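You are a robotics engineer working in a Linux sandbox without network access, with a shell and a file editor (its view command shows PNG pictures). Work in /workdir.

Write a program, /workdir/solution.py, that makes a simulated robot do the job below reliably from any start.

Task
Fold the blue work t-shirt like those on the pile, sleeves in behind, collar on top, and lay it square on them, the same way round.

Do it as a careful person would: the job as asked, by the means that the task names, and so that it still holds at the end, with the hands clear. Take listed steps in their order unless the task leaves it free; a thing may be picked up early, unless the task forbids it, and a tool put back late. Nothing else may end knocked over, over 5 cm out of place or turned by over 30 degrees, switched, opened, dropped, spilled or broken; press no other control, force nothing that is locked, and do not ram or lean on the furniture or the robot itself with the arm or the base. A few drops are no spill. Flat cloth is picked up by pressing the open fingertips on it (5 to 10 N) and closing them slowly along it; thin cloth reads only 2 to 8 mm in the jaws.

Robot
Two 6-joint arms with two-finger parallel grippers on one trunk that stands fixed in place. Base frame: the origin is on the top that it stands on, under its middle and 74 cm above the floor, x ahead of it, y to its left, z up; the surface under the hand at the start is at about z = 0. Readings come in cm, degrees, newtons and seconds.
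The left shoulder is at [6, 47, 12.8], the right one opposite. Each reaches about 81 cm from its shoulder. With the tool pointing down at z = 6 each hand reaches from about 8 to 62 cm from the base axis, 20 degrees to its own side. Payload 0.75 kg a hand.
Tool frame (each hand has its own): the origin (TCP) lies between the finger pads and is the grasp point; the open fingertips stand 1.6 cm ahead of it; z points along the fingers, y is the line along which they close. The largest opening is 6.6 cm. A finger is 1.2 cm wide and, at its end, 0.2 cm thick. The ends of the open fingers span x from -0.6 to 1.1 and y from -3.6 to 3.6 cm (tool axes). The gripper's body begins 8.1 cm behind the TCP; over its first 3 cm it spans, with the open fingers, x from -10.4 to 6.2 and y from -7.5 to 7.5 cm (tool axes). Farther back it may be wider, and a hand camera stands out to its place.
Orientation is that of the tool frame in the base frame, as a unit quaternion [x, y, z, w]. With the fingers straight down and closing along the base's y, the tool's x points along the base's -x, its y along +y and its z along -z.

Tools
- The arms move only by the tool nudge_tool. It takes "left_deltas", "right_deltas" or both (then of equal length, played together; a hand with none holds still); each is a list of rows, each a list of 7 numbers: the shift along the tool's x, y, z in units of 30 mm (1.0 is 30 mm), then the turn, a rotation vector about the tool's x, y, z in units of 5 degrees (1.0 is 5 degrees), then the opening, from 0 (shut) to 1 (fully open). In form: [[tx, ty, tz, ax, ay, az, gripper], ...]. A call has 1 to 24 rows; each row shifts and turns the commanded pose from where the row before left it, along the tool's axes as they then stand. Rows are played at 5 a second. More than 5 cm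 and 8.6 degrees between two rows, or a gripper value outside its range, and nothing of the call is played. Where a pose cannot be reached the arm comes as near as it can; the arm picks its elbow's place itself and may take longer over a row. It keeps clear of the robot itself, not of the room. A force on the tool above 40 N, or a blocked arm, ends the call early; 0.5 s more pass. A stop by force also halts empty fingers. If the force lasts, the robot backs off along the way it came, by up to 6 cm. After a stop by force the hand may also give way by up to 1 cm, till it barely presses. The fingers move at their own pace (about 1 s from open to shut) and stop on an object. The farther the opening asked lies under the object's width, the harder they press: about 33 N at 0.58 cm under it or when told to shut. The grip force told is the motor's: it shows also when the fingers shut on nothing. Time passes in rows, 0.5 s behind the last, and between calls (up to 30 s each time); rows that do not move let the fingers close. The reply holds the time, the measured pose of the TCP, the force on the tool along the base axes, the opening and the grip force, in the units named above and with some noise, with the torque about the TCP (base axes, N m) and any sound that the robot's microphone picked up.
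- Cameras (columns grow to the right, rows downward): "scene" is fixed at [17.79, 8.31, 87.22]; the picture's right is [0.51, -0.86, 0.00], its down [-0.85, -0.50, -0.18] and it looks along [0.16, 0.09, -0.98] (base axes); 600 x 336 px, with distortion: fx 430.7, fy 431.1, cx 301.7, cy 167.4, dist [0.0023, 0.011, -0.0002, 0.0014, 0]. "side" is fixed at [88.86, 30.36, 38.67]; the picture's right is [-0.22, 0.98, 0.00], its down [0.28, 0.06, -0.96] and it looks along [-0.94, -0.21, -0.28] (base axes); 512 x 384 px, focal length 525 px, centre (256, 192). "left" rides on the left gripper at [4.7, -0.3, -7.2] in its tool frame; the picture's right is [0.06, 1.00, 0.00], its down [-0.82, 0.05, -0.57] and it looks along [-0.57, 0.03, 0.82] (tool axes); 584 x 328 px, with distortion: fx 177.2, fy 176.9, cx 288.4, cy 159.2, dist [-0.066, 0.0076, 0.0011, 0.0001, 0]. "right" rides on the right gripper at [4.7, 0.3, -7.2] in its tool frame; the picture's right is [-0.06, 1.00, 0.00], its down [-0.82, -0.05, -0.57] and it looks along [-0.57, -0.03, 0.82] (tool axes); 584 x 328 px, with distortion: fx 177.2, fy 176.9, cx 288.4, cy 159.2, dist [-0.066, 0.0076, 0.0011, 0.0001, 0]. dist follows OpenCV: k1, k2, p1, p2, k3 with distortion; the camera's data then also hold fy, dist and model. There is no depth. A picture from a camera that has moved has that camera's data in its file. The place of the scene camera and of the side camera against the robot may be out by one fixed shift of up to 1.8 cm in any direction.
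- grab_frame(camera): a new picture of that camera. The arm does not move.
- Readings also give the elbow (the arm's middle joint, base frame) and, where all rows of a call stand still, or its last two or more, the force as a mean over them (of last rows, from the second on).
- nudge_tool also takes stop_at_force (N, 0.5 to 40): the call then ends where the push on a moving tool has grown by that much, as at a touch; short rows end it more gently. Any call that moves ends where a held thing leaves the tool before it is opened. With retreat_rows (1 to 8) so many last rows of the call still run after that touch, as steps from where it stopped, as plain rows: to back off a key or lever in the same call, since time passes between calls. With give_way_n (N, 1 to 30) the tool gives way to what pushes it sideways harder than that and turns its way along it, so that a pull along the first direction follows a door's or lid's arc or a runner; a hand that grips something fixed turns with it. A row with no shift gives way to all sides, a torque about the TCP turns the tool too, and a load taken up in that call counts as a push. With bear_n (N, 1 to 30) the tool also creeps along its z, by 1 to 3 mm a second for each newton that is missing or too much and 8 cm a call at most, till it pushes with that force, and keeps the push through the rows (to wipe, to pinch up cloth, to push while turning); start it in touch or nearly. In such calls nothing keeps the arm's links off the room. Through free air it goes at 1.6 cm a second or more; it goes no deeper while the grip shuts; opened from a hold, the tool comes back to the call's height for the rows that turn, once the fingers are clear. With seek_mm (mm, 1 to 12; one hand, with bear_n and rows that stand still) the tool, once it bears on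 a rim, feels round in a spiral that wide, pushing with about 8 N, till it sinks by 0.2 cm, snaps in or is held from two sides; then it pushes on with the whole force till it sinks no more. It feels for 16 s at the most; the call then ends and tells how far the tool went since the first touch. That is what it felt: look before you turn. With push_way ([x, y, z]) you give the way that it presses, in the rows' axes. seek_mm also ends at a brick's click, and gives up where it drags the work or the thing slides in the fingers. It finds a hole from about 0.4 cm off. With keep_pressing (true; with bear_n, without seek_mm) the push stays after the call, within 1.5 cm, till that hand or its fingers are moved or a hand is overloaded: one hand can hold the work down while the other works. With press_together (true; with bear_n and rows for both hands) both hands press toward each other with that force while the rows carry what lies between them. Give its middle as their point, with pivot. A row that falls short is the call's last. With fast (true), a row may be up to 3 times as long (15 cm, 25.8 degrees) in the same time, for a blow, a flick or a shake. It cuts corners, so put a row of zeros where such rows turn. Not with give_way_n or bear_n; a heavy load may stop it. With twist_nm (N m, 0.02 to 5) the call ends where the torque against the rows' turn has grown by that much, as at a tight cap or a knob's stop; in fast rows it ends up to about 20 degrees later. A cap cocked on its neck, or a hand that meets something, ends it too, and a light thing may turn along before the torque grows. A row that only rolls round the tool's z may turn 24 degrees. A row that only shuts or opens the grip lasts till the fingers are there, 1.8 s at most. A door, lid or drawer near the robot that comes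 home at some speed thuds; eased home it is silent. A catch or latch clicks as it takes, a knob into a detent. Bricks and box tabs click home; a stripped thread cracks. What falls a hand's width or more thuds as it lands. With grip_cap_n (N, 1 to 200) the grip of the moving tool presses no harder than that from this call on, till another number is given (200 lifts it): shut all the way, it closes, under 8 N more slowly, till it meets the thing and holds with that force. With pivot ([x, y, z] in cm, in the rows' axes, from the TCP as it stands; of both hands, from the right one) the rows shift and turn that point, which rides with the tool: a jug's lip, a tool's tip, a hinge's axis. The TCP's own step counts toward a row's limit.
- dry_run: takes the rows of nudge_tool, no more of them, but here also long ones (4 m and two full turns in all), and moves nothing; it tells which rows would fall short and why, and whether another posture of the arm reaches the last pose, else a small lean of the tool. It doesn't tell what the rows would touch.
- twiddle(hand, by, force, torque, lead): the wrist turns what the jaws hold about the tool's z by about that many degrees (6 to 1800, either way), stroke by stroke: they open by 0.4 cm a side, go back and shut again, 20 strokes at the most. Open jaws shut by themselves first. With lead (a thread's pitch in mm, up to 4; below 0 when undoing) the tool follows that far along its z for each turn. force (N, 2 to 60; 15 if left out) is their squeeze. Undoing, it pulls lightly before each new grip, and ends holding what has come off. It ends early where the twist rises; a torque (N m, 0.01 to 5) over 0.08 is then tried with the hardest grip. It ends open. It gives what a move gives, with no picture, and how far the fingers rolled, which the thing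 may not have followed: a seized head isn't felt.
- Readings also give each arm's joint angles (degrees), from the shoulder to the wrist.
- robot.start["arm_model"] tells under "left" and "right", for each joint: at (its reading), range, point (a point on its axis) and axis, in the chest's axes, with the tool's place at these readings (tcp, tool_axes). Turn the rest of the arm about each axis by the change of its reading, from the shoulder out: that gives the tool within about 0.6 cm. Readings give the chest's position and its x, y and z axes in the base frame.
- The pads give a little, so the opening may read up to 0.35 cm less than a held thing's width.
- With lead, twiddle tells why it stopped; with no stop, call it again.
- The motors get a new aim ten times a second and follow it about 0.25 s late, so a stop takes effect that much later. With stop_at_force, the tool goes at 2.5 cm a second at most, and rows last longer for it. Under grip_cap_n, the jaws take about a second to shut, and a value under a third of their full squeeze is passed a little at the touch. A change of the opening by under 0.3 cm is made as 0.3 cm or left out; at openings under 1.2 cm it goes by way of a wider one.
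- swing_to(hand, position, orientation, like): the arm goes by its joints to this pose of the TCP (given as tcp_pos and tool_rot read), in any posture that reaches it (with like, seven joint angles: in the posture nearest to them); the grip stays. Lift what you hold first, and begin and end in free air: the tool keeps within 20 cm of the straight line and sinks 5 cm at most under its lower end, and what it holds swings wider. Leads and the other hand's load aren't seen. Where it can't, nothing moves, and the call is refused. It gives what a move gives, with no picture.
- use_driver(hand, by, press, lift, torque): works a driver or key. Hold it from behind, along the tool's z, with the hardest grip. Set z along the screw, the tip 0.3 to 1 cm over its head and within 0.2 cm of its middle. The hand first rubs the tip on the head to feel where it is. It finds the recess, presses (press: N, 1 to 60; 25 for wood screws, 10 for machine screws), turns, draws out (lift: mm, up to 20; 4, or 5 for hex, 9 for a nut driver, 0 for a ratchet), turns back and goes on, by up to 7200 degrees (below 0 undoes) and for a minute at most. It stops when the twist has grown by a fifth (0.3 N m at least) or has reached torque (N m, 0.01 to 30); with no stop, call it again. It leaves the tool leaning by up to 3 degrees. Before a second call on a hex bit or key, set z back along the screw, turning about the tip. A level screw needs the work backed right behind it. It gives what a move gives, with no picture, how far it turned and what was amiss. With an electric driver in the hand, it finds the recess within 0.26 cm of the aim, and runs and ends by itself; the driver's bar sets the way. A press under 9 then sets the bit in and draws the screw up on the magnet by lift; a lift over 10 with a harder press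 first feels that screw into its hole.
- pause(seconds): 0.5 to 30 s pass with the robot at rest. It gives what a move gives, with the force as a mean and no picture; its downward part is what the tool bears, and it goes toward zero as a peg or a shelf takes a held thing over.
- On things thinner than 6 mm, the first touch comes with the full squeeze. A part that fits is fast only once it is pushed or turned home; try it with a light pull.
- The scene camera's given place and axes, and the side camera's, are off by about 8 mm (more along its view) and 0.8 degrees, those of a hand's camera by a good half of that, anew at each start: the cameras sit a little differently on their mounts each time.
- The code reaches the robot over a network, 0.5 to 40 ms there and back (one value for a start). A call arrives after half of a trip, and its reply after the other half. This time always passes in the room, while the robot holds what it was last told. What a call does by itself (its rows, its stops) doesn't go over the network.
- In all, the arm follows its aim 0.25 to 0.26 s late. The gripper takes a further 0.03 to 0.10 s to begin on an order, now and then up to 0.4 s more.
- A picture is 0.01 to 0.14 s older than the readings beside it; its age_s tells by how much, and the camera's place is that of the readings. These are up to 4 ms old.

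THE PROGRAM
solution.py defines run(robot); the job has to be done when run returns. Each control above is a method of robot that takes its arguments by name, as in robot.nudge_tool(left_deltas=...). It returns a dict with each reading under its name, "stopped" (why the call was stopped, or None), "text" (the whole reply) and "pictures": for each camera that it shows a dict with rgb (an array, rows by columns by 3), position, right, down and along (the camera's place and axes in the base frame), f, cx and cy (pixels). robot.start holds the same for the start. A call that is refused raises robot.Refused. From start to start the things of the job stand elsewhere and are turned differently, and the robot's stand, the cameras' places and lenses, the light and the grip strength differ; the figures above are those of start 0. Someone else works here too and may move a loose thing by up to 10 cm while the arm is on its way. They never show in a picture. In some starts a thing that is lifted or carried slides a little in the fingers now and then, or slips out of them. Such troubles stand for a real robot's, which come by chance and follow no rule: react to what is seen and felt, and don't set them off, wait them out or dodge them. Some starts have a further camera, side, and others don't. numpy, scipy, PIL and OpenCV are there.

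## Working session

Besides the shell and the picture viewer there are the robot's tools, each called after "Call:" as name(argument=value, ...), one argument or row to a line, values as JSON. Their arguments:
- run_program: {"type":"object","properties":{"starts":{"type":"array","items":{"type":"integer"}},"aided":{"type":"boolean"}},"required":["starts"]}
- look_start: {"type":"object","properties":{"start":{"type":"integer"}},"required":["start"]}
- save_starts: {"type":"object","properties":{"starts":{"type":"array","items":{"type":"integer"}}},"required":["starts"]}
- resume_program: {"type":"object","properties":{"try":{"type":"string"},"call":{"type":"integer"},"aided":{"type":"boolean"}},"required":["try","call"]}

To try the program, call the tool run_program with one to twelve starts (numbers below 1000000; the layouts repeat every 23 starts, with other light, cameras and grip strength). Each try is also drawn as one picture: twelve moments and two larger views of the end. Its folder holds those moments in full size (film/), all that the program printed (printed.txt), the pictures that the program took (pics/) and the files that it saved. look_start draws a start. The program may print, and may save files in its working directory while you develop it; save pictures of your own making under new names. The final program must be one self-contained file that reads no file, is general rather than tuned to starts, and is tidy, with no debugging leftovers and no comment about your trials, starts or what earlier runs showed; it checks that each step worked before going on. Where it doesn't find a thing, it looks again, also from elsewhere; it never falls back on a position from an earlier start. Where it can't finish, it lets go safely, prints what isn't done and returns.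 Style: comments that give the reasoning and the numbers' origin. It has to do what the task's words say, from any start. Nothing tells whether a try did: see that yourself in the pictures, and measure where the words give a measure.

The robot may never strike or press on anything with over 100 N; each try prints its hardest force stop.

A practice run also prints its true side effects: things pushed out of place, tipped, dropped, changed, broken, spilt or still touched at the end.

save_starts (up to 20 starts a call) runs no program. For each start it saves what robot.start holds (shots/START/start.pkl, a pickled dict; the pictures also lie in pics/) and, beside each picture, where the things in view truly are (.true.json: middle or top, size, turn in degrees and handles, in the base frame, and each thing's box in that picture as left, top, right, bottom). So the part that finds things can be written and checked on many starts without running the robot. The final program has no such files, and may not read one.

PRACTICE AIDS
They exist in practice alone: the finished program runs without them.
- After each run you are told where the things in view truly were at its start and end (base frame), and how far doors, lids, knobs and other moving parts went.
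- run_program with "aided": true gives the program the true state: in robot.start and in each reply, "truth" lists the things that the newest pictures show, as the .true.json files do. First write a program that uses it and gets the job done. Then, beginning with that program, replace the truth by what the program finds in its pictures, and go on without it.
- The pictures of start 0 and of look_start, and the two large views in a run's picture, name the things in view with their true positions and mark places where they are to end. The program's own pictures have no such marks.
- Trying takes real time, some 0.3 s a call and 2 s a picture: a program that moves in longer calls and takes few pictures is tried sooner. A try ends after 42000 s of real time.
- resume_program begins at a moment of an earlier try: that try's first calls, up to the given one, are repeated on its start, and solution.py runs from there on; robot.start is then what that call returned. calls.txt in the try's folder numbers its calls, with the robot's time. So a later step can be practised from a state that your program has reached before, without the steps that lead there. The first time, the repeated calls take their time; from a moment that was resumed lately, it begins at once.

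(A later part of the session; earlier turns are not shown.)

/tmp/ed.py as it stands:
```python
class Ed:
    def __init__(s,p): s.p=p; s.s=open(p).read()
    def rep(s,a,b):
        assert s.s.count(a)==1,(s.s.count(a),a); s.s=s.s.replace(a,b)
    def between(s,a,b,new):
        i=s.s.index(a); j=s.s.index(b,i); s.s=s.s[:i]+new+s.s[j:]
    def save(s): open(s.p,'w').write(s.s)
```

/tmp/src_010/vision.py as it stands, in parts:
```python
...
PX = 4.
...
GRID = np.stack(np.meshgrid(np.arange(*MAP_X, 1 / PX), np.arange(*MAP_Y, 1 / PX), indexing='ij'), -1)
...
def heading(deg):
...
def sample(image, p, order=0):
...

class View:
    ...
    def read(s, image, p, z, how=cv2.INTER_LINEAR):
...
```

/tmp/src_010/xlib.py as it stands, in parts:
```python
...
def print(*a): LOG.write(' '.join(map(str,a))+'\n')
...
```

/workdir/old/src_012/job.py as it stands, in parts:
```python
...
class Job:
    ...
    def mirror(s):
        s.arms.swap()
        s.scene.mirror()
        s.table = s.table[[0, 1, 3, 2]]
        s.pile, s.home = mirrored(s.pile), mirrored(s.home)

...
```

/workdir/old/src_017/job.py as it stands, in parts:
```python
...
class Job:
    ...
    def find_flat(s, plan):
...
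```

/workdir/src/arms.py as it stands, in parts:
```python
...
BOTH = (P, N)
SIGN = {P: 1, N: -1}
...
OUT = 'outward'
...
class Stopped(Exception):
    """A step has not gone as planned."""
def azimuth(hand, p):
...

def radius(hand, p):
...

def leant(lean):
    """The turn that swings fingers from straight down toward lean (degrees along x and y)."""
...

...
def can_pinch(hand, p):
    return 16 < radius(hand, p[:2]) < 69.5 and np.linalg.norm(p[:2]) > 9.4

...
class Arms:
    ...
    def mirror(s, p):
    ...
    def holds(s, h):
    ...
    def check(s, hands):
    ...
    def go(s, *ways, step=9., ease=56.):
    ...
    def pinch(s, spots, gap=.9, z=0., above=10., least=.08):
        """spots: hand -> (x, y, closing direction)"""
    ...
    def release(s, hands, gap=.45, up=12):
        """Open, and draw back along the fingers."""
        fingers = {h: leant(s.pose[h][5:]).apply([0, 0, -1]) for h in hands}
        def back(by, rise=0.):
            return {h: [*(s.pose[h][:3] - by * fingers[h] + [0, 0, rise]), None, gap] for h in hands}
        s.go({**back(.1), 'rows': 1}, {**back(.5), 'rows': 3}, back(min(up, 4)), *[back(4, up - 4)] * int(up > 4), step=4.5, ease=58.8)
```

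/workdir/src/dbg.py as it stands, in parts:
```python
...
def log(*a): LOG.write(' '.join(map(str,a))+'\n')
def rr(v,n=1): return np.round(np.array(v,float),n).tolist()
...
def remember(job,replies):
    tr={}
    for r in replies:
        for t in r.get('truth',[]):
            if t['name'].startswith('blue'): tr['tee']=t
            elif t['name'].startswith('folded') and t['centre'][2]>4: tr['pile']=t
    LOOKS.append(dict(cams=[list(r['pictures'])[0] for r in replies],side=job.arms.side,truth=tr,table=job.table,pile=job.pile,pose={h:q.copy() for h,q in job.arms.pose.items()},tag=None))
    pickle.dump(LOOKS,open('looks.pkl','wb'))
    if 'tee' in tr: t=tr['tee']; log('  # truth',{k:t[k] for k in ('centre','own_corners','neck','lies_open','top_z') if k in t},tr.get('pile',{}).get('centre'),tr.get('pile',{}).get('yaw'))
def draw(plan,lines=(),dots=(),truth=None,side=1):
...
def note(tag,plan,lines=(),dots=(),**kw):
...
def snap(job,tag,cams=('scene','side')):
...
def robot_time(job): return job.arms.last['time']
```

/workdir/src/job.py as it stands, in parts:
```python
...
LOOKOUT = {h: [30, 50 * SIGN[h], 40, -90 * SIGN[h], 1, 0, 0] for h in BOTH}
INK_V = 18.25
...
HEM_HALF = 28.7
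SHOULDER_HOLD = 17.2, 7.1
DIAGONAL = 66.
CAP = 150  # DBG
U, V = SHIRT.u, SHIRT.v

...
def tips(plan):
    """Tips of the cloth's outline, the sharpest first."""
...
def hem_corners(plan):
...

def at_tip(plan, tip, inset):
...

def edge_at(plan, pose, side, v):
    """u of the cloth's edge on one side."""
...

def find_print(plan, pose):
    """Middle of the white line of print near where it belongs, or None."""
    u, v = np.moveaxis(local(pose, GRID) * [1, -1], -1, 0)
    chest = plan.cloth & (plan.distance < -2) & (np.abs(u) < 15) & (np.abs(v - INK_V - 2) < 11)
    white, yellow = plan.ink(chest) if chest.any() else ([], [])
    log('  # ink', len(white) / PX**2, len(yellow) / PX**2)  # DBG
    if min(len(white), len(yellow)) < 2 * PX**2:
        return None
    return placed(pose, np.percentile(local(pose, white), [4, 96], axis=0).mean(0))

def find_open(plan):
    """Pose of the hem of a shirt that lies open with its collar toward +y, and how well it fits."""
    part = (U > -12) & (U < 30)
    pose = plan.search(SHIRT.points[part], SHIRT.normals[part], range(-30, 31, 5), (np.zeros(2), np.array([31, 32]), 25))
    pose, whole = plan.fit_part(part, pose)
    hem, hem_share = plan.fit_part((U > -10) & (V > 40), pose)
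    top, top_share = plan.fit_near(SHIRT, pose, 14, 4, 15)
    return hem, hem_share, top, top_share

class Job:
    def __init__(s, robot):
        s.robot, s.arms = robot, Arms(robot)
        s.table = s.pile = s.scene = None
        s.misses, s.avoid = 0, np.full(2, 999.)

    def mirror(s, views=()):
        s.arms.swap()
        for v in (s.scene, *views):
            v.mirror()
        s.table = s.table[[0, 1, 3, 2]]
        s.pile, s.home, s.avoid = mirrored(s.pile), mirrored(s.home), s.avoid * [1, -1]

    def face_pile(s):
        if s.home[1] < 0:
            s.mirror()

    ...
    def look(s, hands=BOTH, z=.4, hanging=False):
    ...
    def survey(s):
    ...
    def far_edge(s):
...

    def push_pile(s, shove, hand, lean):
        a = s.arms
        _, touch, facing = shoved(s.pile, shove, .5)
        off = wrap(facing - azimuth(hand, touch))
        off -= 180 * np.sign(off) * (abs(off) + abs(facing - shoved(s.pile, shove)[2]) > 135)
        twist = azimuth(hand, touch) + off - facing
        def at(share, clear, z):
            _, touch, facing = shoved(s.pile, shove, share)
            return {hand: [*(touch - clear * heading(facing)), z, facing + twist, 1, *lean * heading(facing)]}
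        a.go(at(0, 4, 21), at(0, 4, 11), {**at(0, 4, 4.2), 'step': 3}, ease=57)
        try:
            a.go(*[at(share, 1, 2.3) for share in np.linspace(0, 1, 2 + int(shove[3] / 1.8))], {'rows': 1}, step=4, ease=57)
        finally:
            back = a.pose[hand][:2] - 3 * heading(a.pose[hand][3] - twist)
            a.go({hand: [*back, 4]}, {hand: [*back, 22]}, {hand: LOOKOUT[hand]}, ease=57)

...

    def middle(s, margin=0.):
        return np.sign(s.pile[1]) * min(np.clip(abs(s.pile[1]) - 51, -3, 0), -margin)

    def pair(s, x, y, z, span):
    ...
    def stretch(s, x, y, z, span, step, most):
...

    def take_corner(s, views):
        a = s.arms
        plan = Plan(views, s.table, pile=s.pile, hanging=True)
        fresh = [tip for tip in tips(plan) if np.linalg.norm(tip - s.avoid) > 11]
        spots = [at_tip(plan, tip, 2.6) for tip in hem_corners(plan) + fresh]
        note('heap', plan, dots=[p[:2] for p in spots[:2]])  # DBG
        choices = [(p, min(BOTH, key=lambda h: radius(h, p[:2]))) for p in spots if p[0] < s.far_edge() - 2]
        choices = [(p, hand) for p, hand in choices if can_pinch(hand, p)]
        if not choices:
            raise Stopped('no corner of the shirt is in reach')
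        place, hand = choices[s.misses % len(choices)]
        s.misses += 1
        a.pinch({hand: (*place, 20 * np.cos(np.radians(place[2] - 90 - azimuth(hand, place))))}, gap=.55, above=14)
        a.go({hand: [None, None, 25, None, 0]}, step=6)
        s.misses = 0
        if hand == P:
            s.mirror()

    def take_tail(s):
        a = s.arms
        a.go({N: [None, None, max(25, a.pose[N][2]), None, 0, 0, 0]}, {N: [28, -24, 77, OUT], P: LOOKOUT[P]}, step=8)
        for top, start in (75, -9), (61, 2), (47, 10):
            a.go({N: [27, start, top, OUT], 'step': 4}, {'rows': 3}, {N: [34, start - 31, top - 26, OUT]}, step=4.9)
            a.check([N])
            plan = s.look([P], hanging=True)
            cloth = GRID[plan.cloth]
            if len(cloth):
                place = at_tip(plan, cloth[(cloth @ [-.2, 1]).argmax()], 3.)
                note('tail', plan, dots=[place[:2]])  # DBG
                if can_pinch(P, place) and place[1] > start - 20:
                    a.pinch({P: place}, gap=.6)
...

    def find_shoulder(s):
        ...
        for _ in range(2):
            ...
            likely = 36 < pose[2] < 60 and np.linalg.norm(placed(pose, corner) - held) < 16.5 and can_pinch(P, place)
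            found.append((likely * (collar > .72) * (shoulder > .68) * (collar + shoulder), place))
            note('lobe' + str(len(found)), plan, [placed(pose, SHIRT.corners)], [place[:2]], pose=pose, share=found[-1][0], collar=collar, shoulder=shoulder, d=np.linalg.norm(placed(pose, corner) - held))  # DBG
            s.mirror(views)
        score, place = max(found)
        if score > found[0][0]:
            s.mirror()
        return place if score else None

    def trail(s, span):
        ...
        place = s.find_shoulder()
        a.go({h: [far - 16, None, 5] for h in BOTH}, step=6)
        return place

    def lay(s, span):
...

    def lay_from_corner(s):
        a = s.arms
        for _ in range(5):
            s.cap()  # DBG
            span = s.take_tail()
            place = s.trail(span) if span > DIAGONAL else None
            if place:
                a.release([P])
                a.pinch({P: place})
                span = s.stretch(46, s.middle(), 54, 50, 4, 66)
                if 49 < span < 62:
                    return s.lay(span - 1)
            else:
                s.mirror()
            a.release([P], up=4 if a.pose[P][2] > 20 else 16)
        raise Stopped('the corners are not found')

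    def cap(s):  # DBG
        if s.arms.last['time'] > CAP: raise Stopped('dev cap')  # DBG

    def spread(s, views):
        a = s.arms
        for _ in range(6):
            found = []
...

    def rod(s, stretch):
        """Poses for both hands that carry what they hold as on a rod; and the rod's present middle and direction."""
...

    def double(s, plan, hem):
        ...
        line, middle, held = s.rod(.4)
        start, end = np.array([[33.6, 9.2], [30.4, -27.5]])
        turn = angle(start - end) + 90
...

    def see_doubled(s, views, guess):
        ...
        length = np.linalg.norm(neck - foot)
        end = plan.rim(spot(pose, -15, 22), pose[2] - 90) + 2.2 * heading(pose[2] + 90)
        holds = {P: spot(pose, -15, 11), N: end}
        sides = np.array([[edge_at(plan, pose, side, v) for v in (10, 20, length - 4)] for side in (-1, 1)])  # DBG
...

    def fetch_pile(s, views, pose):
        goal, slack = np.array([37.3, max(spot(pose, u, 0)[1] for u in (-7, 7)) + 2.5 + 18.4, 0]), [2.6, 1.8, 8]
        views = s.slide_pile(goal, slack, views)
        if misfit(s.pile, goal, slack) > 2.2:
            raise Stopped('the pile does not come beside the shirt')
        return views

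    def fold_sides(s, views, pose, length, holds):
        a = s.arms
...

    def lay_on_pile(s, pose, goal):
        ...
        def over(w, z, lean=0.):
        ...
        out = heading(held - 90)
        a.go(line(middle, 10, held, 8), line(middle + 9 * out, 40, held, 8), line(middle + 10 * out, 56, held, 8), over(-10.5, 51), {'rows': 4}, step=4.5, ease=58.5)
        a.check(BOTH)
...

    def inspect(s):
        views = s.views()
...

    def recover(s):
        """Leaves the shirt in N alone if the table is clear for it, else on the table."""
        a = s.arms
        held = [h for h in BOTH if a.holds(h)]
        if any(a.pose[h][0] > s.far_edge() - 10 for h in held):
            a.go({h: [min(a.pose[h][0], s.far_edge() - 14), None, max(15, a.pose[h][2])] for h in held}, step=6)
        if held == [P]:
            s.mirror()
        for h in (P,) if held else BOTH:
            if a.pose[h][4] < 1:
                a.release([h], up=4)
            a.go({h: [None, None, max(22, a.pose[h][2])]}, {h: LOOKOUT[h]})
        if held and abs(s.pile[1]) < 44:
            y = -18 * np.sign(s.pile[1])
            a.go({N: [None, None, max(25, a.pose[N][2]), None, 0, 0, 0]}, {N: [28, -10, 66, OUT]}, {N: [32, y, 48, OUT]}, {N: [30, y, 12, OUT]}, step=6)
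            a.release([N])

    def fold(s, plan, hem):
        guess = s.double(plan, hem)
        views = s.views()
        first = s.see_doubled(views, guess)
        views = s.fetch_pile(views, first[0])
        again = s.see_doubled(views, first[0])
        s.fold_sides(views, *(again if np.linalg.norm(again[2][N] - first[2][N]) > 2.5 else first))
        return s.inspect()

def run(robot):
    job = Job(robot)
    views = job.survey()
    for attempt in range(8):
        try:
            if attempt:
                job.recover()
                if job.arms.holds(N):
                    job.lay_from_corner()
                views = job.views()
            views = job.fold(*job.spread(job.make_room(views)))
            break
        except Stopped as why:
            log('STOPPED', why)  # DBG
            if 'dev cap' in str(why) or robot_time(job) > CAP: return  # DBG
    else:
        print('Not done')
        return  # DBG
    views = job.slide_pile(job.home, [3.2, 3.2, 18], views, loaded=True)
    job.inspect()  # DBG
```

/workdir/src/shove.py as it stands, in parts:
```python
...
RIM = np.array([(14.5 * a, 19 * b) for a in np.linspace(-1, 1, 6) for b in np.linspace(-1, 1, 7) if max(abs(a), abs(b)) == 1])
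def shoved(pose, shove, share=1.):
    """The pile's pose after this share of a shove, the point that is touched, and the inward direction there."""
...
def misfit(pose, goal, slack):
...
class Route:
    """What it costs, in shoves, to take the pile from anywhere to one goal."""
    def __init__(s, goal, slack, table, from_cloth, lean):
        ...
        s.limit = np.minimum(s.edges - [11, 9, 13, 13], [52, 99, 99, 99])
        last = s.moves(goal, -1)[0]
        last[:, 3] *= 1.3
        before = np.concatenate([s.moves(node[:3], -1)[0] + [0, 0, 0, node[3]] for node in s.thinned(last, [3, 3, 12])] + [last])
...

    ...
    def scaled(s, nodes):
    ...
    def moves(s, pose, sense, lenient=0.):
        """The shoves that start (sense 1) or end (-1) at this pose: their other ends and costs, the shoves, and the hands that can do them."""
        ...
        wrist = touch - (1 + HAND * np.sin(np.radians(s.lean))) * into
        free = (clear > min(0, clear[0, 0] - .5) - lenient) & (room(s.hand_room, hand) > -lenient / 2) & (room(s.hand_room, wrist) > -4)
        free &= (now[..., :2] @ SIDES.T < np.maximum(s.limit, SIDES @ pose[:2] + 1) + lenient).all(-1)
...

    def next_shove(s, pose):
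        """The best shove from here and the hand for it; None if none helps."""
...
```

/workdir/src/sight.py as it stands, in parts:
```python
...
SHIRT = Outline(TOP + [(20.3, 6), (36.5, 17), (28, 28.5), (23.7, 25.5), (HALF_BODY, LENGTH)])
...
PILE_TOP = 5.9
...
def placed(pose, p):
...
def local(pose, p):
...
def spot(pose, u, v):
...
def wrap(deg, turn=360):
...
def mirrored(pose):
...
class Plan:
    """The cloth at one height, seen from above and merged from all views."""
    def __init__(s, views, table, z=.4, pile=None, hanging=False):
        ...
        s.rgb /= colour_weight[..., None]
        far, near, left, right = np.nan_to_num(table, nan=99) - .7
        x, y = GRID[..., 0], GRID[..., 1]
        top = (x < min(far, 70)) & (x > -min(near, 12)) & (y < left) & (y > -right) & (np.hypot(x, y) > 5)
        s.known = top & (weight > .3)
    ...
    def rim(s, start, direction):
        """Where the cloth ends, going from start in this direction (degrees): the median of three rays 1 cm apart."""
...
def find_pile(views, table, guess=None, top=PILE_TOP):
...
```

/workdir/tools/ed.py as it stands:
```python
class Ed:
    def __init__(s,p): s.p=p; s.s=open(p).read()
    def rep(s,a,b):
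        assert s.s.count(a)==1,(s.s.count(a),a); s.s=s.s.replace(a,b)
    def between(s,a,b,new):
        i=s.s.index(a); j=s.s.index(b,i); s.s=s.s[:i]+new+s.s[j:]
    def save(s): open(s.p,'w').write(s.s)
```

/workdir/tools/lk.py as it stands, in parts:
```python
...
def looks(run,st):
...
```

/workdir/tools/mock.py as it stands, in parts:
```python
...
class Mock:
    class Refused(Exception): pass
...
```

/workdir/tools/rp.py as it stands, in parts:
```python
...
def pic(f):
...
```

```bash
cd /workdir; python - <<'EOF'
import sys; sys.path.insert(0,'tools')
from ed import Ed
e=Ed('src/sight.py')
e.rep("far, near, left, right = np.nan_to_num(table, nan=99) - .7","far, _, left, right = np.nan_to_num(table, nan=99) - .7")
e.rep("(x > -min(near, 12))","(x > 1.5)")
e.save()
e=Ed('src/arms.py')
e.rep("return 16 < radius(hand, p[:2]) < 69.5 and np.linalg.norm(p[:2]) > 9.4","return 16 < radius(hand, p[:2]) < 69.5 and np.linalg.norm(p[:2]) > 9.4 and p[0] > 5")
e.rep("fingers = {h: leant(s.pose[h][5:]).apply([0, 0, -1]) for h in hands}","fingers = {h: s.mirror(s.rot[h].apply([0, 0, 1])) for h in hands}")
e.save()
e=Ed('src/dbg.py')
e.rep("""            elif t['name'].startswith('folded') and t['centre'][2]>4: tr['pile']=t""","""            elif t['name'].startswith('folded'): tr['slab%d'%min(2,t['centre'][2]//2)]=t""")
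e.rep("""    if 'tee' in tr: t=tr['tee']; log('  # truth',{k:t[k] for k in ('centre','own_corners','neck','lies_open','top_z') if k in t},tr.get('pile',{}).get('centre'),tr.get('pile',{}).get('yaw'))""",
"""    if 'tee' in tr: t=tr['tee']; log('  # truth',{k:t[k] for k in ('centre','own_corners','neck','lies_open','top_z','corners') if k in t})
    if len(replies)>1: log('  # slabs',job.arms.side,[tr[k]['centre']+[tr[k].get('yaw')] for k in sorted(tr) if k!='tee'])""")
e.save()

e=Ed('src/job.py')
e.rep("SHOULDER_HOLD = 17.2, 7.1\n","SHOULDER_HOLD = 17.2, 7.1\nFOLD_U = -14.2\n")
e.rep("CAP = 150  # DBG","CAP = 230  # DBG")
e.between("def find_print(","def find_open(",'''def find_print(plan, pose, least=7):
    """Middle of the white line of print near where it belongs, or None."""
    u, v = np.moveaxis(local(pose, GRID) * [1, -1], -1, 0)
    chest = plan.cloth & (plan.distance < -1.5) & (np.abs(u) < 15) & (np.abs(v - INK_V - 1) < 10)
    white = plan.ink(chest)[0] if chest.any() else []
    log('  # ink', len(white) / PX**2, round(least, 1))  # DBG
    if len(white) < least * PX**2:
        return None
    return placed(pose, np.percentile(local(pose, white), [4, 96], axis=0).mean(0))

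def shows_back(plan, pose):
    """Whether the place of the print is in view and bare."""
    line = np.array([spot(pose, u, INK_V) for u in range(-8, 9)])
    in_view = (sample(plan.trusted, line) * (sample(plan.distance, line) < -3)).mean()
    return in_view > .3 and find_print(plan, pose, 6 * in_view) is None

''')
e.rep("s.misses, s.avoid = 0, np.full(2, 999.)","s.misses, s.on_pile = 0, False")
e.rep("s.pile, s.home, s.avoid = mirrored(s.pile), mirrored(s.home), s.avoid * [1, -1]","s.pile, s.home = mirrored(s.pile), mirrored(s.home)")
e.rep("""    def face_pile(s):
        if s.home[1] < 0:
            s.mirror()""","""    def face_pile(s, views=()):
        if s.home[1] < 0:
            s.mirror(views)""")
e.between("    def push_pile(","    def middle(",'''    def refind_pile(s, views):
        seen, cover = find_pile(views, s.table, s.pile, PILE_TOP + 2 * s.on_pile)
        log('  # pile', rr(s.pile if seen is None else seen), 'wanted', rr(s.pile), round(cover, 2))  # DBG
        if cover > .7:
            s.pile = seen

    def push_pile(s, shove, hand, lean, height=2.3):
        a = s.arms
        _, touch, facing = shoved(s.pile, shove, .5)
        off = wrap(facing - azimuth(hand, touch))
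        off -= 180 * np.sign(off) * (abs(off) + abs(facing - shoved(s.pile, shove)[2]) > 135)
        twist = azimuth(hand, touch) + off - facing
        def at(share, clear, z):
            _, touch, facing = shoved(s.pile, shove, share)
            return {hand: [*(touch - clear * heading(facing)), z, facing + twist, 1, *lean * heading(facing)]}
        try:
            a.go(at(0, 4, 21), at(0, 4, 11), {**at(0, 4, 4.2), 'step': 3}, ease=58.8)
            a.go(*[at(share, 1, height) for share in np.linspace(0, 1, 2 + int(shove[3] / 1.8))], {'rows': 1}, step=4, ease=58.8)
            s.pile = shoved(s.pile, shove)[0]
        except Stopped as why:
            log('STOPPED push', why)  # DBG
            s.pile = shoved(s.pile, shove, .3)[0]
        back = a.pose[hand][:2] - 3 * heading(a.pose[hand][3] - twist)
        a.go({hand: [*back, max(4, a.pose[hand][2])]}, {hand: [*back, 22]}, {hand: LOOKOUT[hand]}, ease=58.8)

    def slide_pile(s, goal, slack, views):
        goal, slack, route = np.array(goal, float), np.array(slack, float), None
        s.refind_pile(views)
        for count in range(12):
            if misfit(s.pile, goal, slack) < 1 + .1 * np.clip(count - 3, 0, 4):
                break
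            if route is None:
                from_cloth = Plan(views, s.table, pile=s.pile, hanging=True).distance
                route = Route(goal, slack, s.table, np.maximum(from_cloth, 99 * s.on_pile), LEAN * s.on_pile)
            move = route.next_shove(s.pile)
            if move is None:
                break
            log('  # shove', rr(s.pile), rr(move[0]), move[1], 'goal', rr(goal))  # DBG
            s.push_pile(*move, route.lean)
            views = s.views()
            s.refind_pile(views)
        if misfit(s.pile, goal, slack) > 1.8:
            raise Stopped('the pile does not slide into place')
        return views

    def make_room(s, views):
        s.face_pile(views)
        if s.pile[1] < 49:
            y = min(54, np.nan_to_num(s.table[2], nan=99) - 17.2)
            views = s.slide_pile([39, y, 90 * np.sign(wrap(s.home[2]))], [4.5, 2.5, 10], views)
        return views

''')
e.rep("DIAGONAL = 66.\n","DIAGONAL = 66.\nLEAN = 8\n")
e.between("    def take_corner(","    def take_tail(",'''    def lift(s, hand, place):
        """Pinches one spot, lifts it, and mirrors so that N holds it."""
        a = s.arms
        a.pinch({hand: (*place, 20 * np.cos(np.radians(place[2] - 90 - azimuth(hand, place))))}, gap=.55, above=14)
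        if hand == P:
            s.mirror()
        if a.pose[P][4] == 0:
            a.release([P])
        a.go({N: [None, None, 25, None, 0]}, step=6)

    def take_corner(s, views):
        s.face_pile(views)
        plan = Plan(views, s.table, pile=s.pile, hanging=True)
        spots = [at_tip(plan, tip, 2.6) for tip in hem_corners(plan) + tips(plan)]
        note('heap', plan, dots=[p[:2] for p in spots[:2]])  # DBG
        choices = [(min(BOTH, key=lambda h: max(radius(h, p[:2]), 62) + SIGN[h] + 99 * (not can_pinch(h, p))), p) for p in spots if p[0] < s.far_edge() - 2]
        choices = [choice for choice in choices if can_pinch(*choice)]
        if not choices:
            raise Stopped('no corner of the shirt is in reach')
        s.misses += 1
        s.lift(*choices[(s.misses - 1) % len(choices)])
        s.misses = 0

    def take_sleeve(s):
        """With the diagonal trailed, P lets go and takes the free sleeve."""
        s.arms.release([P])
        plan = s.look([P], hanging=True)
        spots = [p for p in (at_tip(plan, tip, 2.6) for tip in tips(plan)) if can_pinch(P, p)]
        spots.sort(key=lambda p: p[0] + .5 * abs(p[1] - s.middle(6)))
        note('sleeve', plan, dots=[p[:2] for p in spots[:1]])  # DBG
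        if not spots:
            raise Stopped('the free sleeve is not to be seen')
        s.lift(P, spots[0])

''')
e.rep("""            found.append((likely * (collar > .72) * (shoulder > .68) * (collar + shoulder), place))""",
"""            found.append((likely * (collar > .72) * (shoulder > .68) * (collar + shoulder), shows_back(plan, pose), place))""")
e.rep("share=found[-1][0], collar=collar","share=found[-1][0], back=found[-1][1], collar=collar")
e.rep("""        score, place = max(found)
""","""        score, back, place = max(found)
""")
e.rep("return place if score else None","return place if score and not back else None")
e.rep("a.go({h: [far - 16, None, 5] for h in BOTH}, step=6)","a.go(s.pair(far - 16, s.middle(6), 5, span - 22), step=6)")
e.between("    def lay_from_corner(","    def cap(",'''    def lay_from_corner(s):
        a, by_sleeve = s.arms, False
        for _ in range(8):
            s.cap()  # DBG
            span = s.take_tail()
            if by_sleeve or span < DIAGONAL:
                s.mirror()
            by_sleeve = False
            if span > DIAGONAL:
                place = s.trail(span)
                if place is None:
                    s.take_sleeve()
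                    by_sleeve = True
                    continue
                a.release([P])
                a.pinch({P: place})
                span = s.stretch(46, s.middle(), 54, 50, 4, 66)
                if 49 < span < 62:
                    return s.lay(span - 1)
            a.release([P], up=4)
        raise Stopped('the corners are not found')

''')
e.between("    def spread(","    def rod(",'''    def find_flat(s, views):
        """Mirrors so that the collar is toward +y; the plan and the hem's pose if the shirt lies flat with its chest up."""
        for _ in range(2):
            plan = Plan(views, s.table, pile=s.pile)
            hem, hem_share, top, top_share = find_open(plan)
            ink = find_print(plan, hem) if hem_share > .75 else None
            near = [edge_at(plan, hem, -1, v) for v in (37, 55)]
            if plan.area > 1500 and hem_share > .6:  # DBG
                note('laid', plan, [placed(top, SHIRT.points[V < 30]), placed(hem, SHIRT.points[V > 35])], hem=hem, top=top, shares=[hem_share, top_share], ink=[] if ink is None else local(hem, ink), near=near)  # DBG
            if ink is not None and np.linalg.norm(ink - spot(hem, 0, INK_V - 1)) < 5 and max(near) < -18.5:
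                return plan, hem
            s.mirror(views)

    def spread(s, views):
        for _ in range(5):
            flat = s.find_flat(views)
            if flat:
                return flat
            s.cap()  # DBG
            s.take_corner(views)
            s.lay_from_corner()
            views = s.views()
        raise Stopped('the shirt does not lie flat yet')

''')
e.rep("start, end = np.array([[33.6, 9.2], [30.4, -27.5]])","start, end = np.array([[44., -2.], [27., -35.]])")
e.rep("end = plan.rim(spot(pose, -15, 22), pose[2] - 90)","end = plan.rim(spot(pose, FOLD_U, 22), pose[2] - 90)")
e.rep("holds = {P: spot(pose, -15, 11), N: end}","holds = {P: spot(pose, FOLD_U, 11), N: end}")
e.between("    def fetch_pile(","    def fold_sides(",'''    def fetch_pile(s, views, pose):
        reach = max(spot(pose, u, v)[1] for u, v in ((-20, 6), (-7, 0), (7, 0)))
        return s.slide_pile([37, max(25.5, reach + 23), 0], [2.5, 3.5, 10], views)

''')
e.between("        a.go(line(middle, 10, held, 8), line(middle + 9","    def inspect(",'''        s.on_pile = True
        a.go(line(middle, 10, held, 8), line(middle + 9 * out, 40, held, 8), line(middle + 10 * out, 56, held, 8), over(-10.5, 51), {'rows': 4}, step=4.5, ease=58.5)
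        a.check(BOTH)
        snap(s, 'above')  # DBG
        a.go(over(12, 31), {'rows': 1}, step=3.5, ease=58.5)
        snap(s, 'reverse')  # DBG
        try:
            a.go(over(2, 22, 10), over(-3.5, 11, 25), over(-9.3, 5, 32), over(-13.4, 2.8, 32), {'rows': 1}, step=3.5, ease=58.5)
        except Stopped as why:  # DBG
            log('STOPPED down', why)  # DBG
        snap(s, 'down')  # DBG
        a.release(BOTH)

''')
e.between("    def recover(","    def fold(",'''    def recover(s):
        """Leaves the shirt in N alone if the table is clear for it, else on the table."""
        a = s.arms
        held = [h for h in BOTH if a.holds(h)]
        if any(a.pose[h][0] > s.far_edge() - 10 for h in held):
            a.go({h: [min(a.pose[h][0], s.far_edge() - 14), None, max(15, a.pose[h][2])] for h in held}, step=6)
        if held == [P]:
            s.mirror()
        for h in (P,) if held else BOTH:
            if a.pose[h][4] < 1:
                a.release([h], up=4)
            a.go({h: [max(15, a.pose[h][0]), None, max(22, a.pose[h][2])]}, {h: LOOKOUT[h]})
        if s.on_pile and not held:
            s.take_off_pile()
        if a.holds(N) and abs(s.pile[1]) < 44:
            y = -20 * np.sign(s.pile[1])
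            a.go({N: [None, None, max(25, a.pose[N][2]), None, 0, 0, 0]}, {N: [28, -10, 70, OUT]}, {N: [32, y, 48, OUT]}, {N: [30, y, 12, OUT]}, step=6)
            a.release([N])
        s.on_pile = False

    def take_off_pile(s):
        views = s.views()
        if Plan(views, s.table, pile=s.pile, hanging=True).area > 300:
            return s.take_corner(views)
        s.face_pile()
        s.arms.pinch({P: (*spot(s.pile, 0, 5), s.pile[2])}, z=PILE_TOP + .4, gap=.7)
        s.mirror()

''')
e.between("def run(robot):","    job.inspect()  # DBG",'''def run(robot):
    job = Job(robot)
    views = job.survey()
    for attempt in range(8):
        try:
            if attempt:
                job.recover()
                if job.arms.holds(N):
                    job.lay_from_corner()
                views = job.views()
                job.refind_pile(views)
            views = job.fold(*job.spread(job.make_room(views)))
            break
        except Stopped as why:
            log('STOPPED', why)  # DBG
            if 'dev cap' in str(why) or robot_time(job) > CAP: return  # DBG
    else:
        print('Not done')
        return  # DBG
    views = job.slide_pile(job.home, [2.3, 2.3, 14], views)
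''')
e.save()
EOF
cat > src/xp.py <<'EOF'
from job import *
import job as J
def run(robot):
    job = Job(robot)
    views = job.survey()
    views = job.make_room(views)
    lean, height = [(0, 2.3), (8, 2.3), (8, 2.0), (14, 2.0), (22, 2.0), (22, 2.3)][[1,2,3,5,7,8,9,12,14,15,4,21].index(ST) % 6]
    log('VARIANT', lean, height)
    for k in range(2):
        try:
            views = job.slide_pile([37, 25.5, 0], [2.5, 3.5, 10], views)
            log('LOADED')
            push = job.push_pile
            job.push_pile = lambda shove, hand, l: push(shove, hand, l, height)
            J.LEAN = lean; job.on_pile = 1e-9; J.LEAN = lean * 1e9
            views = job.slide_pile(job.home, [2.3, 2.3, 14], views)
        except Stopped as why:
            log('STOPPED', why)
        job.on_pile = False; del job.push_pile
        log('HOME')
        if k == 0: views = job.make_room(views)
EOF
cat > tools/t_back.py <<'EOF'
import sys,os; sys.path[:0]=['/workdir/tools','/workdir/src']
os.makedirs('/tmp/mock_start1',exist_ok=True); os.chdir('/tmp/mock_start1')
print(open('/workdir/tools/t_lobe.py').read()); print(open('/workdir/tools/rp.py').read()); print(open('/workdir/tools/mock.py').read())
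EOF
python tools/t_back.py; cat solution.py
```

```text
import sys,os,pickle; sys.path[:0]=['/workdir/tools','/workdir/src']; os.makedirs('/tmp/mock_start1',exist_ok=True); os.chdir('/tmp/mock_start1')
from rp import pic,looks
from job import *
import dbg
from vw import sheet
def scene_of(L):
    vs=[View(pic(L[1]['files'][c]),1) for c in L[1]['cams']]+[View(pic(L[0]['files'][c]),1) for c in L[0]['cams']]
    t=register(vs,np.array([SCENE_SPREAD]+[HAND_SPREAD]*4)); return vs[0],t
def judge(plan,held):
    part=(U<9)&(V<40)
    pose=plan.search(SHIRT.points[part],SHIRT.normals[part],range(30,66,5),(np.array([-HALF_BODY+2,-LENGTH+2]),held,7))
    pose,sh=plan.fit_part((U<8)&(U>-30)&(V<14),pose)
    on=lambda p:(lambda q:float((sample(plan.trusted,q)*(np.abs(sample(plan.distance,q,1))<1)).mean()))(placed(pose,SHIRT.points[p]))
    return pose,sh,on((np.abs(U)<9)&(V<5)),on((U<-9)&(U>-30)&(V<14)),on((U<-23)&(V>14)&(V<36)),np.linalg.norm(spot(pose,-HALF_BODY+2,LENGTH-2)-held)
ims=[]
for st in sys.argv[2:]:
    L=looks(sys.argv[1],st); sc,tb=scene_of(L); prev=None
    for k,l in enumerate(L):
        if l['tag']!='lobe2': continue
        if L[k-1]['tag']=='lobe2': continue
        v=View(pic(l['files']['scene']),1); v.pos,v.axes=sc.pos.copy(),sc.axes.copy(); R=[]
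        for side in (1,-1):
            same=side==l['side']
            held=l['pose']['N'][:2] if same else l['pose']['P'][:2]*[1,-1]
            plan=Plan([v],tb if side==1 else tb[[0,1,3,2]],pile=l['pile'] if same else mirrored(l['pile']))
            R.append((judge(plan,held),plan,side)); v.mirror()
        R.sort(key=lambda r:-(r[0][2]+r[0][3]+r[0][4]/2))
        j,plan,side=R[0]
        im=dbg.draw(plan,[placed(j[0],SHIRT.corners)],[spot(j[0],-17.2,7.1)],l['truth'],side)[int(7*8):int(72*8),50*8:150*8]
        im=cv2.resize(im,None,fx=.4,fy=.4,interpolation=cv2.INTER_AREA)
        cv2.putText(im,f'{st}/{k} '+' '.join(f'{x:.2f}' for x in j[1:5])+f' d{j[5]:.0f} a{j[0][2]:.0f}',(3,190),0,.45,(0,0,255),1); cv2.putText(im,' '.join(f'{x:.2f}' for x in R[1][0][1:5]),(40,204),0,.4,(0,120,0),1); ims.append(im)
sheet(ims,6,'/workdir/out/a.png')

"""replay of a look: Plan from saved pictures"""
import sys,json; sys.path[:0]=['/workdir/tools','/workdir/src']
from lk import looks
from sight import *
def pic(f):
    d=json.load(open(f[:-4]+'.json')); d=d.get('camera',d) if isinstance(d.get('camera'),dict) else d
    d['rgb']=cv2.imread(f)[:,:,::-1]; return d
def views_of(run,st,k,L=None):
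    L=L or looks(run,st); l0,l=L[0],L[k]
    V0=[View(pic(f),l0['side']) for f in l0['files'].values()]
    register(V0,np.array([SCENE_SPREAD]+[HAND_SPREAD]*(len(V0)-1)))
    sc=V0[0]
    if l0['side']!=l['side']: sc.mirror()
    V=[View(pic(f),l['side']) for c,f in l['files'].items() if c!='side']
    V[0].pos,V[0].axes=sc.pos,sc.axes
    if len(V)>1: register(V[1:],np.array([HAND_SPREAD]*(len(V)-1)),l['table'])
    return V,l
def plan_of(run,st,k,L=None,**kw):
    V,l=views_of(run,st,k,L); kw.setdefault('pile',l['pile'])
    return Plan(V,l['table'],**kw),l

"""kinematic stand-in, to catch coding errors only"""
import sys,os,pickle,json,numpy as np,importlib.util
from scipy.spatial.transform import Rotation as Rot
class Mock:
    class Refused(Exception): pass
    def __init__(s,st,truths=None):
        s.start=pickle.load(open(f'/workdir/shots/{st}/start.pkl','rb')); s.s={k:v for k,v in s.start.items() if k!='pictures'}
        s.truth=json.load(open(f'/workdir/shots/{st}/pics/000_scene.true.json'))['things']; s.start['truth']=s.truth; s.truths=truths or {}; s.k=0
    def nudge_tool(s,left_deltas=None,right_deltas=None,fast=False,**kw):
        s.s=dict(s.s)
        for h,rows in(('left',left_deltas),('right',right_deltas)):
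            if not rows: continue
            assert len(rows)<=24
            p=np.array(s.s[h+'_tcp_pos']); R=Rot.from_quat(s.s[h+'_tool_rot'])
            for r in rows:
                r=np.array(r); m=3 if fast else 1
                assert np.linalg.norm(r[:3])*3<=5*m and np.linalg.norm(r[3:6])*5<=8.6*m and 0<=r[6]<=1,r
                p=p+R.apply(r[:3]*3); R=R*Rot.from_rotvec(np.radians(r[3:6]*5))
            s.s[h+'_tcp_pos']=p.tolist(); s.s[h+'_tool_rot']=R.as_quat().tolist(); s.s[h+'_opening']=max(.25,round(r[6]*6.6,2)); n=len(rows)
        s.s['time']=round(s.s['time']+.2*n+.5,1); s.s['stopped']=None; s.s['text']='time'
        return s.s
    def grab_frame(s,camera):
        if camera=='scene':
            s.k+=1
            if s.k in s.truths: [t for t in s.truth if t['name'].startswith('blue')][0].update(s.truths[s.k])
        return {'pictures':{camera:s.start['pictures'][camera]},'truth':s.truth}
def go(st,truths=None):
    d=f'/tmp/mock_start{st}'; os.system(f'rm -rf {d}; mkdir -p {d}'); os.chdir(d)
    sp=importlib.util.spec_from_file_location('sol','/workdir/solution.py'); m=importlib.util.module_from_spec(sp); sp.loader.exec_module(m)
    m.run(Mock(st%23,truths))

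import sys; sys.path.insert(0,'/workdir/src')
from job import *
```

```bash
cd /workdir; printf "import sys; sys.path.insert(0,'/workdir/src')\nfrom xp import *\n" > solution.py
cat > tools/m3.py <<'EOF'
import sys; sys.path[:0]=['/workdir/tools','/workdir/src']
from mock import *
d='/tmp/mock_start12'; os.system(f'rm -rf {d}; mkdir -p {d}'); os.chdir(d)
from rp import pic,looks
import xp, job as J
A=looks('020','12')
class M(Mock):
    k=0
    def grab_frame(s,camera):
        if camera=='side': raise s.Refused('no')
        s.k+=1
        return {'pictures':{camera:pic(A[0 if s.k<=2 else 1]['files'][camera])},'truth':s.truth}
old=J.Job.refind_pile
def rf(s,v):
    if not hasattr(s,'once'): s.once=1; old(s,v)
J.Job.refind_pile=rf
oldv=J.Job.views
def vv(s,hands=J.BOTH):
    if not hasattr(s,'vs'): s.vs=oldv(s,hands)
    return s.vs
J.Job.views=vv
xp.run(M(12))
EOF
time python tools/m3.py; grep -v '^t=' /tmp/mock_start12/log.txt | cut -c1-200 | head -40
```

```text
  # truth {'centre': [24.9, 26.9, 4.4], 'own_corners': [[23.2, 33.7, 0.1], [25.1, 12.8, 0.8], [19.2, 21.1, 0.1], [20.0, 25.0, 0.1]], 'neck': [18.2, 19.4, 0.1], 'lies_open': 0.13, 'top_z': 11.7, 'corne
  # slabs 1 [[27.8, -13.9, 0.9, -94.0], [28.4, -13.0, 2.9, -91.0], [27.1, -13.5, 4.9, -92.0]]
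  # truth {'centre': [24.9, 26.9, 4.4], 'own_corners': [[23.2, 33.7, 0.1], [25.1, 12.8, 0.8], [19.2, 21.1, 0.1], [20.0, 25.0, 0.1]], 'neck': [18.2, 19.4, 0.1], 'lies_open': 0.13, 'top_z': 11.7, 'corne
  # slabs 1 [[27.8, -13.9, 0.9, -94.0], [28.4, -13.0, 2.9, -91.0], [27.1, -13.5, 4.9, -92.0]]
  # table [73.3, 4.8, nan, 64.9] pile [26.8, -13.3, -92.1] 1.0 [(14, 2), (7, 2), (7, 2), (4, 1), (5, 2)]
  # pile [26.8, 13.3, -87.8] wanted [26.8, 13.3, -87.9] 1.0
  # shove [26.8, 13.3, -87.8] [1.0, 9.0, 0.0, 4.0] P goal [39.0, 47.7, -90.0]
  # truth {'centre': [24.9, 26.9, 4.4], 'own_corners': [[23.2, 33.7, 0.1], [25.1, 12.8, 0.8], [19.2, 21.1, 0.1], [20.0, 25.0, 0.1]], 'neck': [18.2, 19.4, 0.1], 'lies_open': 0.13, 'top_z': 11.7, 'corne
  # slabs -1 [[27.8, -13.9, 0.9, -94.0], [28.4, -13.0, 2.9, -91.0], [27.1, -13.5, 4.9, -92.0]]
  # shove [30.8, 13.0, -99.4] [2.0, 2.0, -9.0, 36.0] P goal [39.0, 47.7, -90.0]
VARIANT 8 2.3
  # shove [41.3, 47.4, -96.6] [2.0, -9.0, -18.0, 4.0] P goal [37.0, 25.5, 0.0]
  # shove [42.4, 51.3, -79.9] [0.0, -11.0, 0.0, 2.0] P goal [37.0, 25.5, 0.0]
  # shove [42.9, 49.3, -72.8] [0.0, -11.0, 0.0, 10.0] P goal [37.0, 25.5, 0.0]
  # shove [48.5, 41.2, -37.4] [3.0, 0.0, -18.0, 20.0] P goal [37.0, 25.5, 0.0]
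LOADED
  # shove [36.7, 25.6, -0.8] [0.0, 9.0, 18.0, 6.0] P goal [26.8, 13.3, -87.9]
  # shove [42.6, 26.0, -25.8] [3.0, 5.0, 18.0, 2.0] P goal [26.8, 13.3, -87.9]
  # shove [42.2, 24.1, -32.5] [3.0, 5.0, 0.0, 2.0] P goal [26.8, 13.3, -87.9]
  # shove [41.1, 22.4, -35.7] [3.0, 5.0, 9.0, 2.0] P goal [26.8, 13.3, -87.9]
  # shove [40.1, 20.7, -40.8] [3.0, 5.0, 9.0, 8.0] P goal [26.8, 13.3, -87.9]
  # shove [34.8, 14.8, -60.9] [0.0, 11.0, 0.0, 14.0] P goal [26.8, 13.3, -87.9]
  # shove [35.8, 1.2, -110.5] [2.0, -11.0, 18.0, 14.0] N goal [26.8, 13.3, -87.9]
  # shove [33.1, 14.8, -83.1] [3.0, -2.0, 9.0, 6.0] P goal [26.8, 13.3, -87.9]
HOME
  # shove [27.4, 13.3, -84.8] [1.0, 9.0, 18.0, 6.0] P goal [39.0, 47.7, -90.0]
  # shove [33.2, 14.2, -112.4] [2.0, -2.0, 0.0, 34.0] P goal [39.0, 47.7, -90.0]
  # shove [39.9, 47.4, -90.5] [2.0, -11.0, 0.0, 4.0] P goal [37.0, 25.5, 0.0]
  # shove [39.4, 51.3, -76.3] [0.0, -11.0, 9.0, 14.0] P goal [37.0, 25.5, 0.0]
  # shove [48.7, 41.2, -37.4] [3.0, 0.0, -18.0, 20.0] P goal [37.0, 25.5, 0.0]
LOADED
  # shove [36.8, 25.5, -0.8] [0.0, 9.0, 18.0, 10.0] P goal [26.8, 13.3, -87.9]
  # shove [46.6, 24.9, -42.4] [3.0, 0.0, 18.0, 2.0] P goal [26.8, 13.3, -87.9]
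  # shove [45.7, 23.1, -46.1] [3.0, 0.0, 18.0, 2.0] P goal [26.8, 13.3, -87.9]
  # shove [44.7, 21.3, -49.7] [3.0, 0.0, 9.0, 2.0] P goal [26.8, 13.3, -87.9]
  # shove [43.4, 19.8, -51.6] [3.0, 0.0, 18.0, 2.0] P goal [26.8, 13.3, -87.9]
  # shove [42.2, 18.2, -55.3] [3.0, 0.0, 9.0, 2.0] P goal [26.8, 13.3, -87.9]
  # shove [40.7, 16.8, -57.1] [3.0, 0.0, 9.0, 2.0] P goal [26.8, 13.3, -87.9]
  # shove [39.2, 15.5, -59.0] [3.0, 0.0, 9.0, 2.0] P goal [26.8, 13.3, -87.9]
  # shove [37.7, 14.3, -60.8] [0.0, 11.0, 18.0, 2.0] P goal [26.8, 13.3, -87.9]
real	0m7.801s
user	0m8.331s
sys	0m0.407s
```

```bash
cd /workdir; cat > tools/t_r.py <<'EOF'
import sys,os; sys.path[:0]=['/workdir/src']; os.chdir('/tmp/mock_start1')
from shove import *
R=Route(np.array([26.8,13.3,-87.9]),np.array([2.3,2.3,14]),np.array([73.3,4.8,64.9,np.nan]),np.full(GRID.shape[:2],99.),8)
last,sh,ab=R.moves(R.goal,-1)
for p in ([36.7,25.6,-.8],[45.7,23.1,-46.1],[42.2,18.2,-55.3]):
    p=np.array(p)
    d,i=R.tree.query(R.scaled(np.r_[p,0][None]),p=1); print('V',d,R.tree.data[i]*[1,1,4,1]+[*R.goal,0])
    k=np.abs((last[:,:3]-p)/[1,1,4]).sum(1).argsort()[:3]; print(np.c_[last[k],sh[k],ab[k]].round(1))
    e,s,a=R.moves(p,1); m=misfit(e[:,:3],R.goal,R.slack); k=m.argsort()[:3]; print('fw',np.c_[e[k],s[k],m[k]].round(1))
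    print(R.next_shove(p))
EOF
python tools/t_r.py
```

```text
V [4.16485257] [[36.70229527 26.04188892 -3.52587352  3.0392    ]]
[[ 39.8  25.1 -43.9   1.3   3.    2.   18.   18.    1.    0. ]
 [ 40.6  26.9 -39.1   1.3   3.    2.   18.   20.    1.    0. ]
 [ 41.3  28.8 -34.2   1.3   3.    2.   18.   22.    1.    0. ]]
fw [[ 31.1   7.1 -51.1   1.2   3.    5.    9.   20.    2.7]
 [ 32.3   8.6 -46.1   1.2   3.    5.    9.   18.    3. ]
 [ 34.1  10.4 -54.6   1.3   3.    5.   18.   16.    3.2]]
(array([ 3.,  2.,  9., 22.]), 'P')
V [3.77546482] [[ 45.70257201  22.58043424 -47.86210822   2.8128    ]]
[[ 43.3  27.2 -47.6   1.3   3.    0.   18.   22.    1.    0. ]
 [ 42.2  25.5 -51.3   1.3   3.    0.   18.   20.    1.    0. ]
 [ 41.1  23.9 -55.    1.3   3.    0.   18.   18.    1.    0. ]]
fw [[ 31.3   9.4 -64.6   1.2   3.    0.    9.   20.    2. ]
 [ 29.6   8.3 -66.5   1.2   3.    0.    9.   22.    2.2]
 [ 32.8   7.8 -51.9   1.2   3.   -2.    9.   20.    2.6]]
(array([ 3.,  0.,  9., 24.]), 'P')
V [3.04251538] [[ 42.27754323  18.17821599 -53.84084742   2.5784    ]]
[[ 41.1  23.9 -55.    1.3   3.    0.   18.   18.    1.    0. ]
 [ 39.8  22.3 -58.6   1.3   3.    0.   18.   16.    1.    0. ]
 [ 40.6  21.2 -68.4   1.3   3.   -2.   18.   16.    1.    0. ]]
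fw [[ 31.1   9.8 -68.3   1.2   3.    0.    9.   14.    1.9]
 [ 29.3   8.8 -70.1   1.2   3.    0.    9.   16.    2. ]
 [ 31.7   8.9 -59.4   1.2   3.   -2.    9.   14.    2.1]]
(array([ 3., -2., 18., 18.]), 'P')
```

```bash
cd /workdir; python - <<'EOF'
import sys; sys.path.insert(0,'tools')
from ed import Ed
e=Ed('src/shove.py')
e.rep("        last = s.moves(goal, -1)[0]\n","        s.tightest = min(0, sample(s.pile_room, placed(goal, RIM)).min() - 1)\n        last = s.moves(goal, -1)[0]\n")
e.rep("min(0, clear[0, 0] - .5)","min(s.tightest, clear[0, 0] - .5)")
e.save()
EOF
python tools/t_r.py | tail -1
```

```text
(array([ 3., -2., 18., 18.]), 'P')
```

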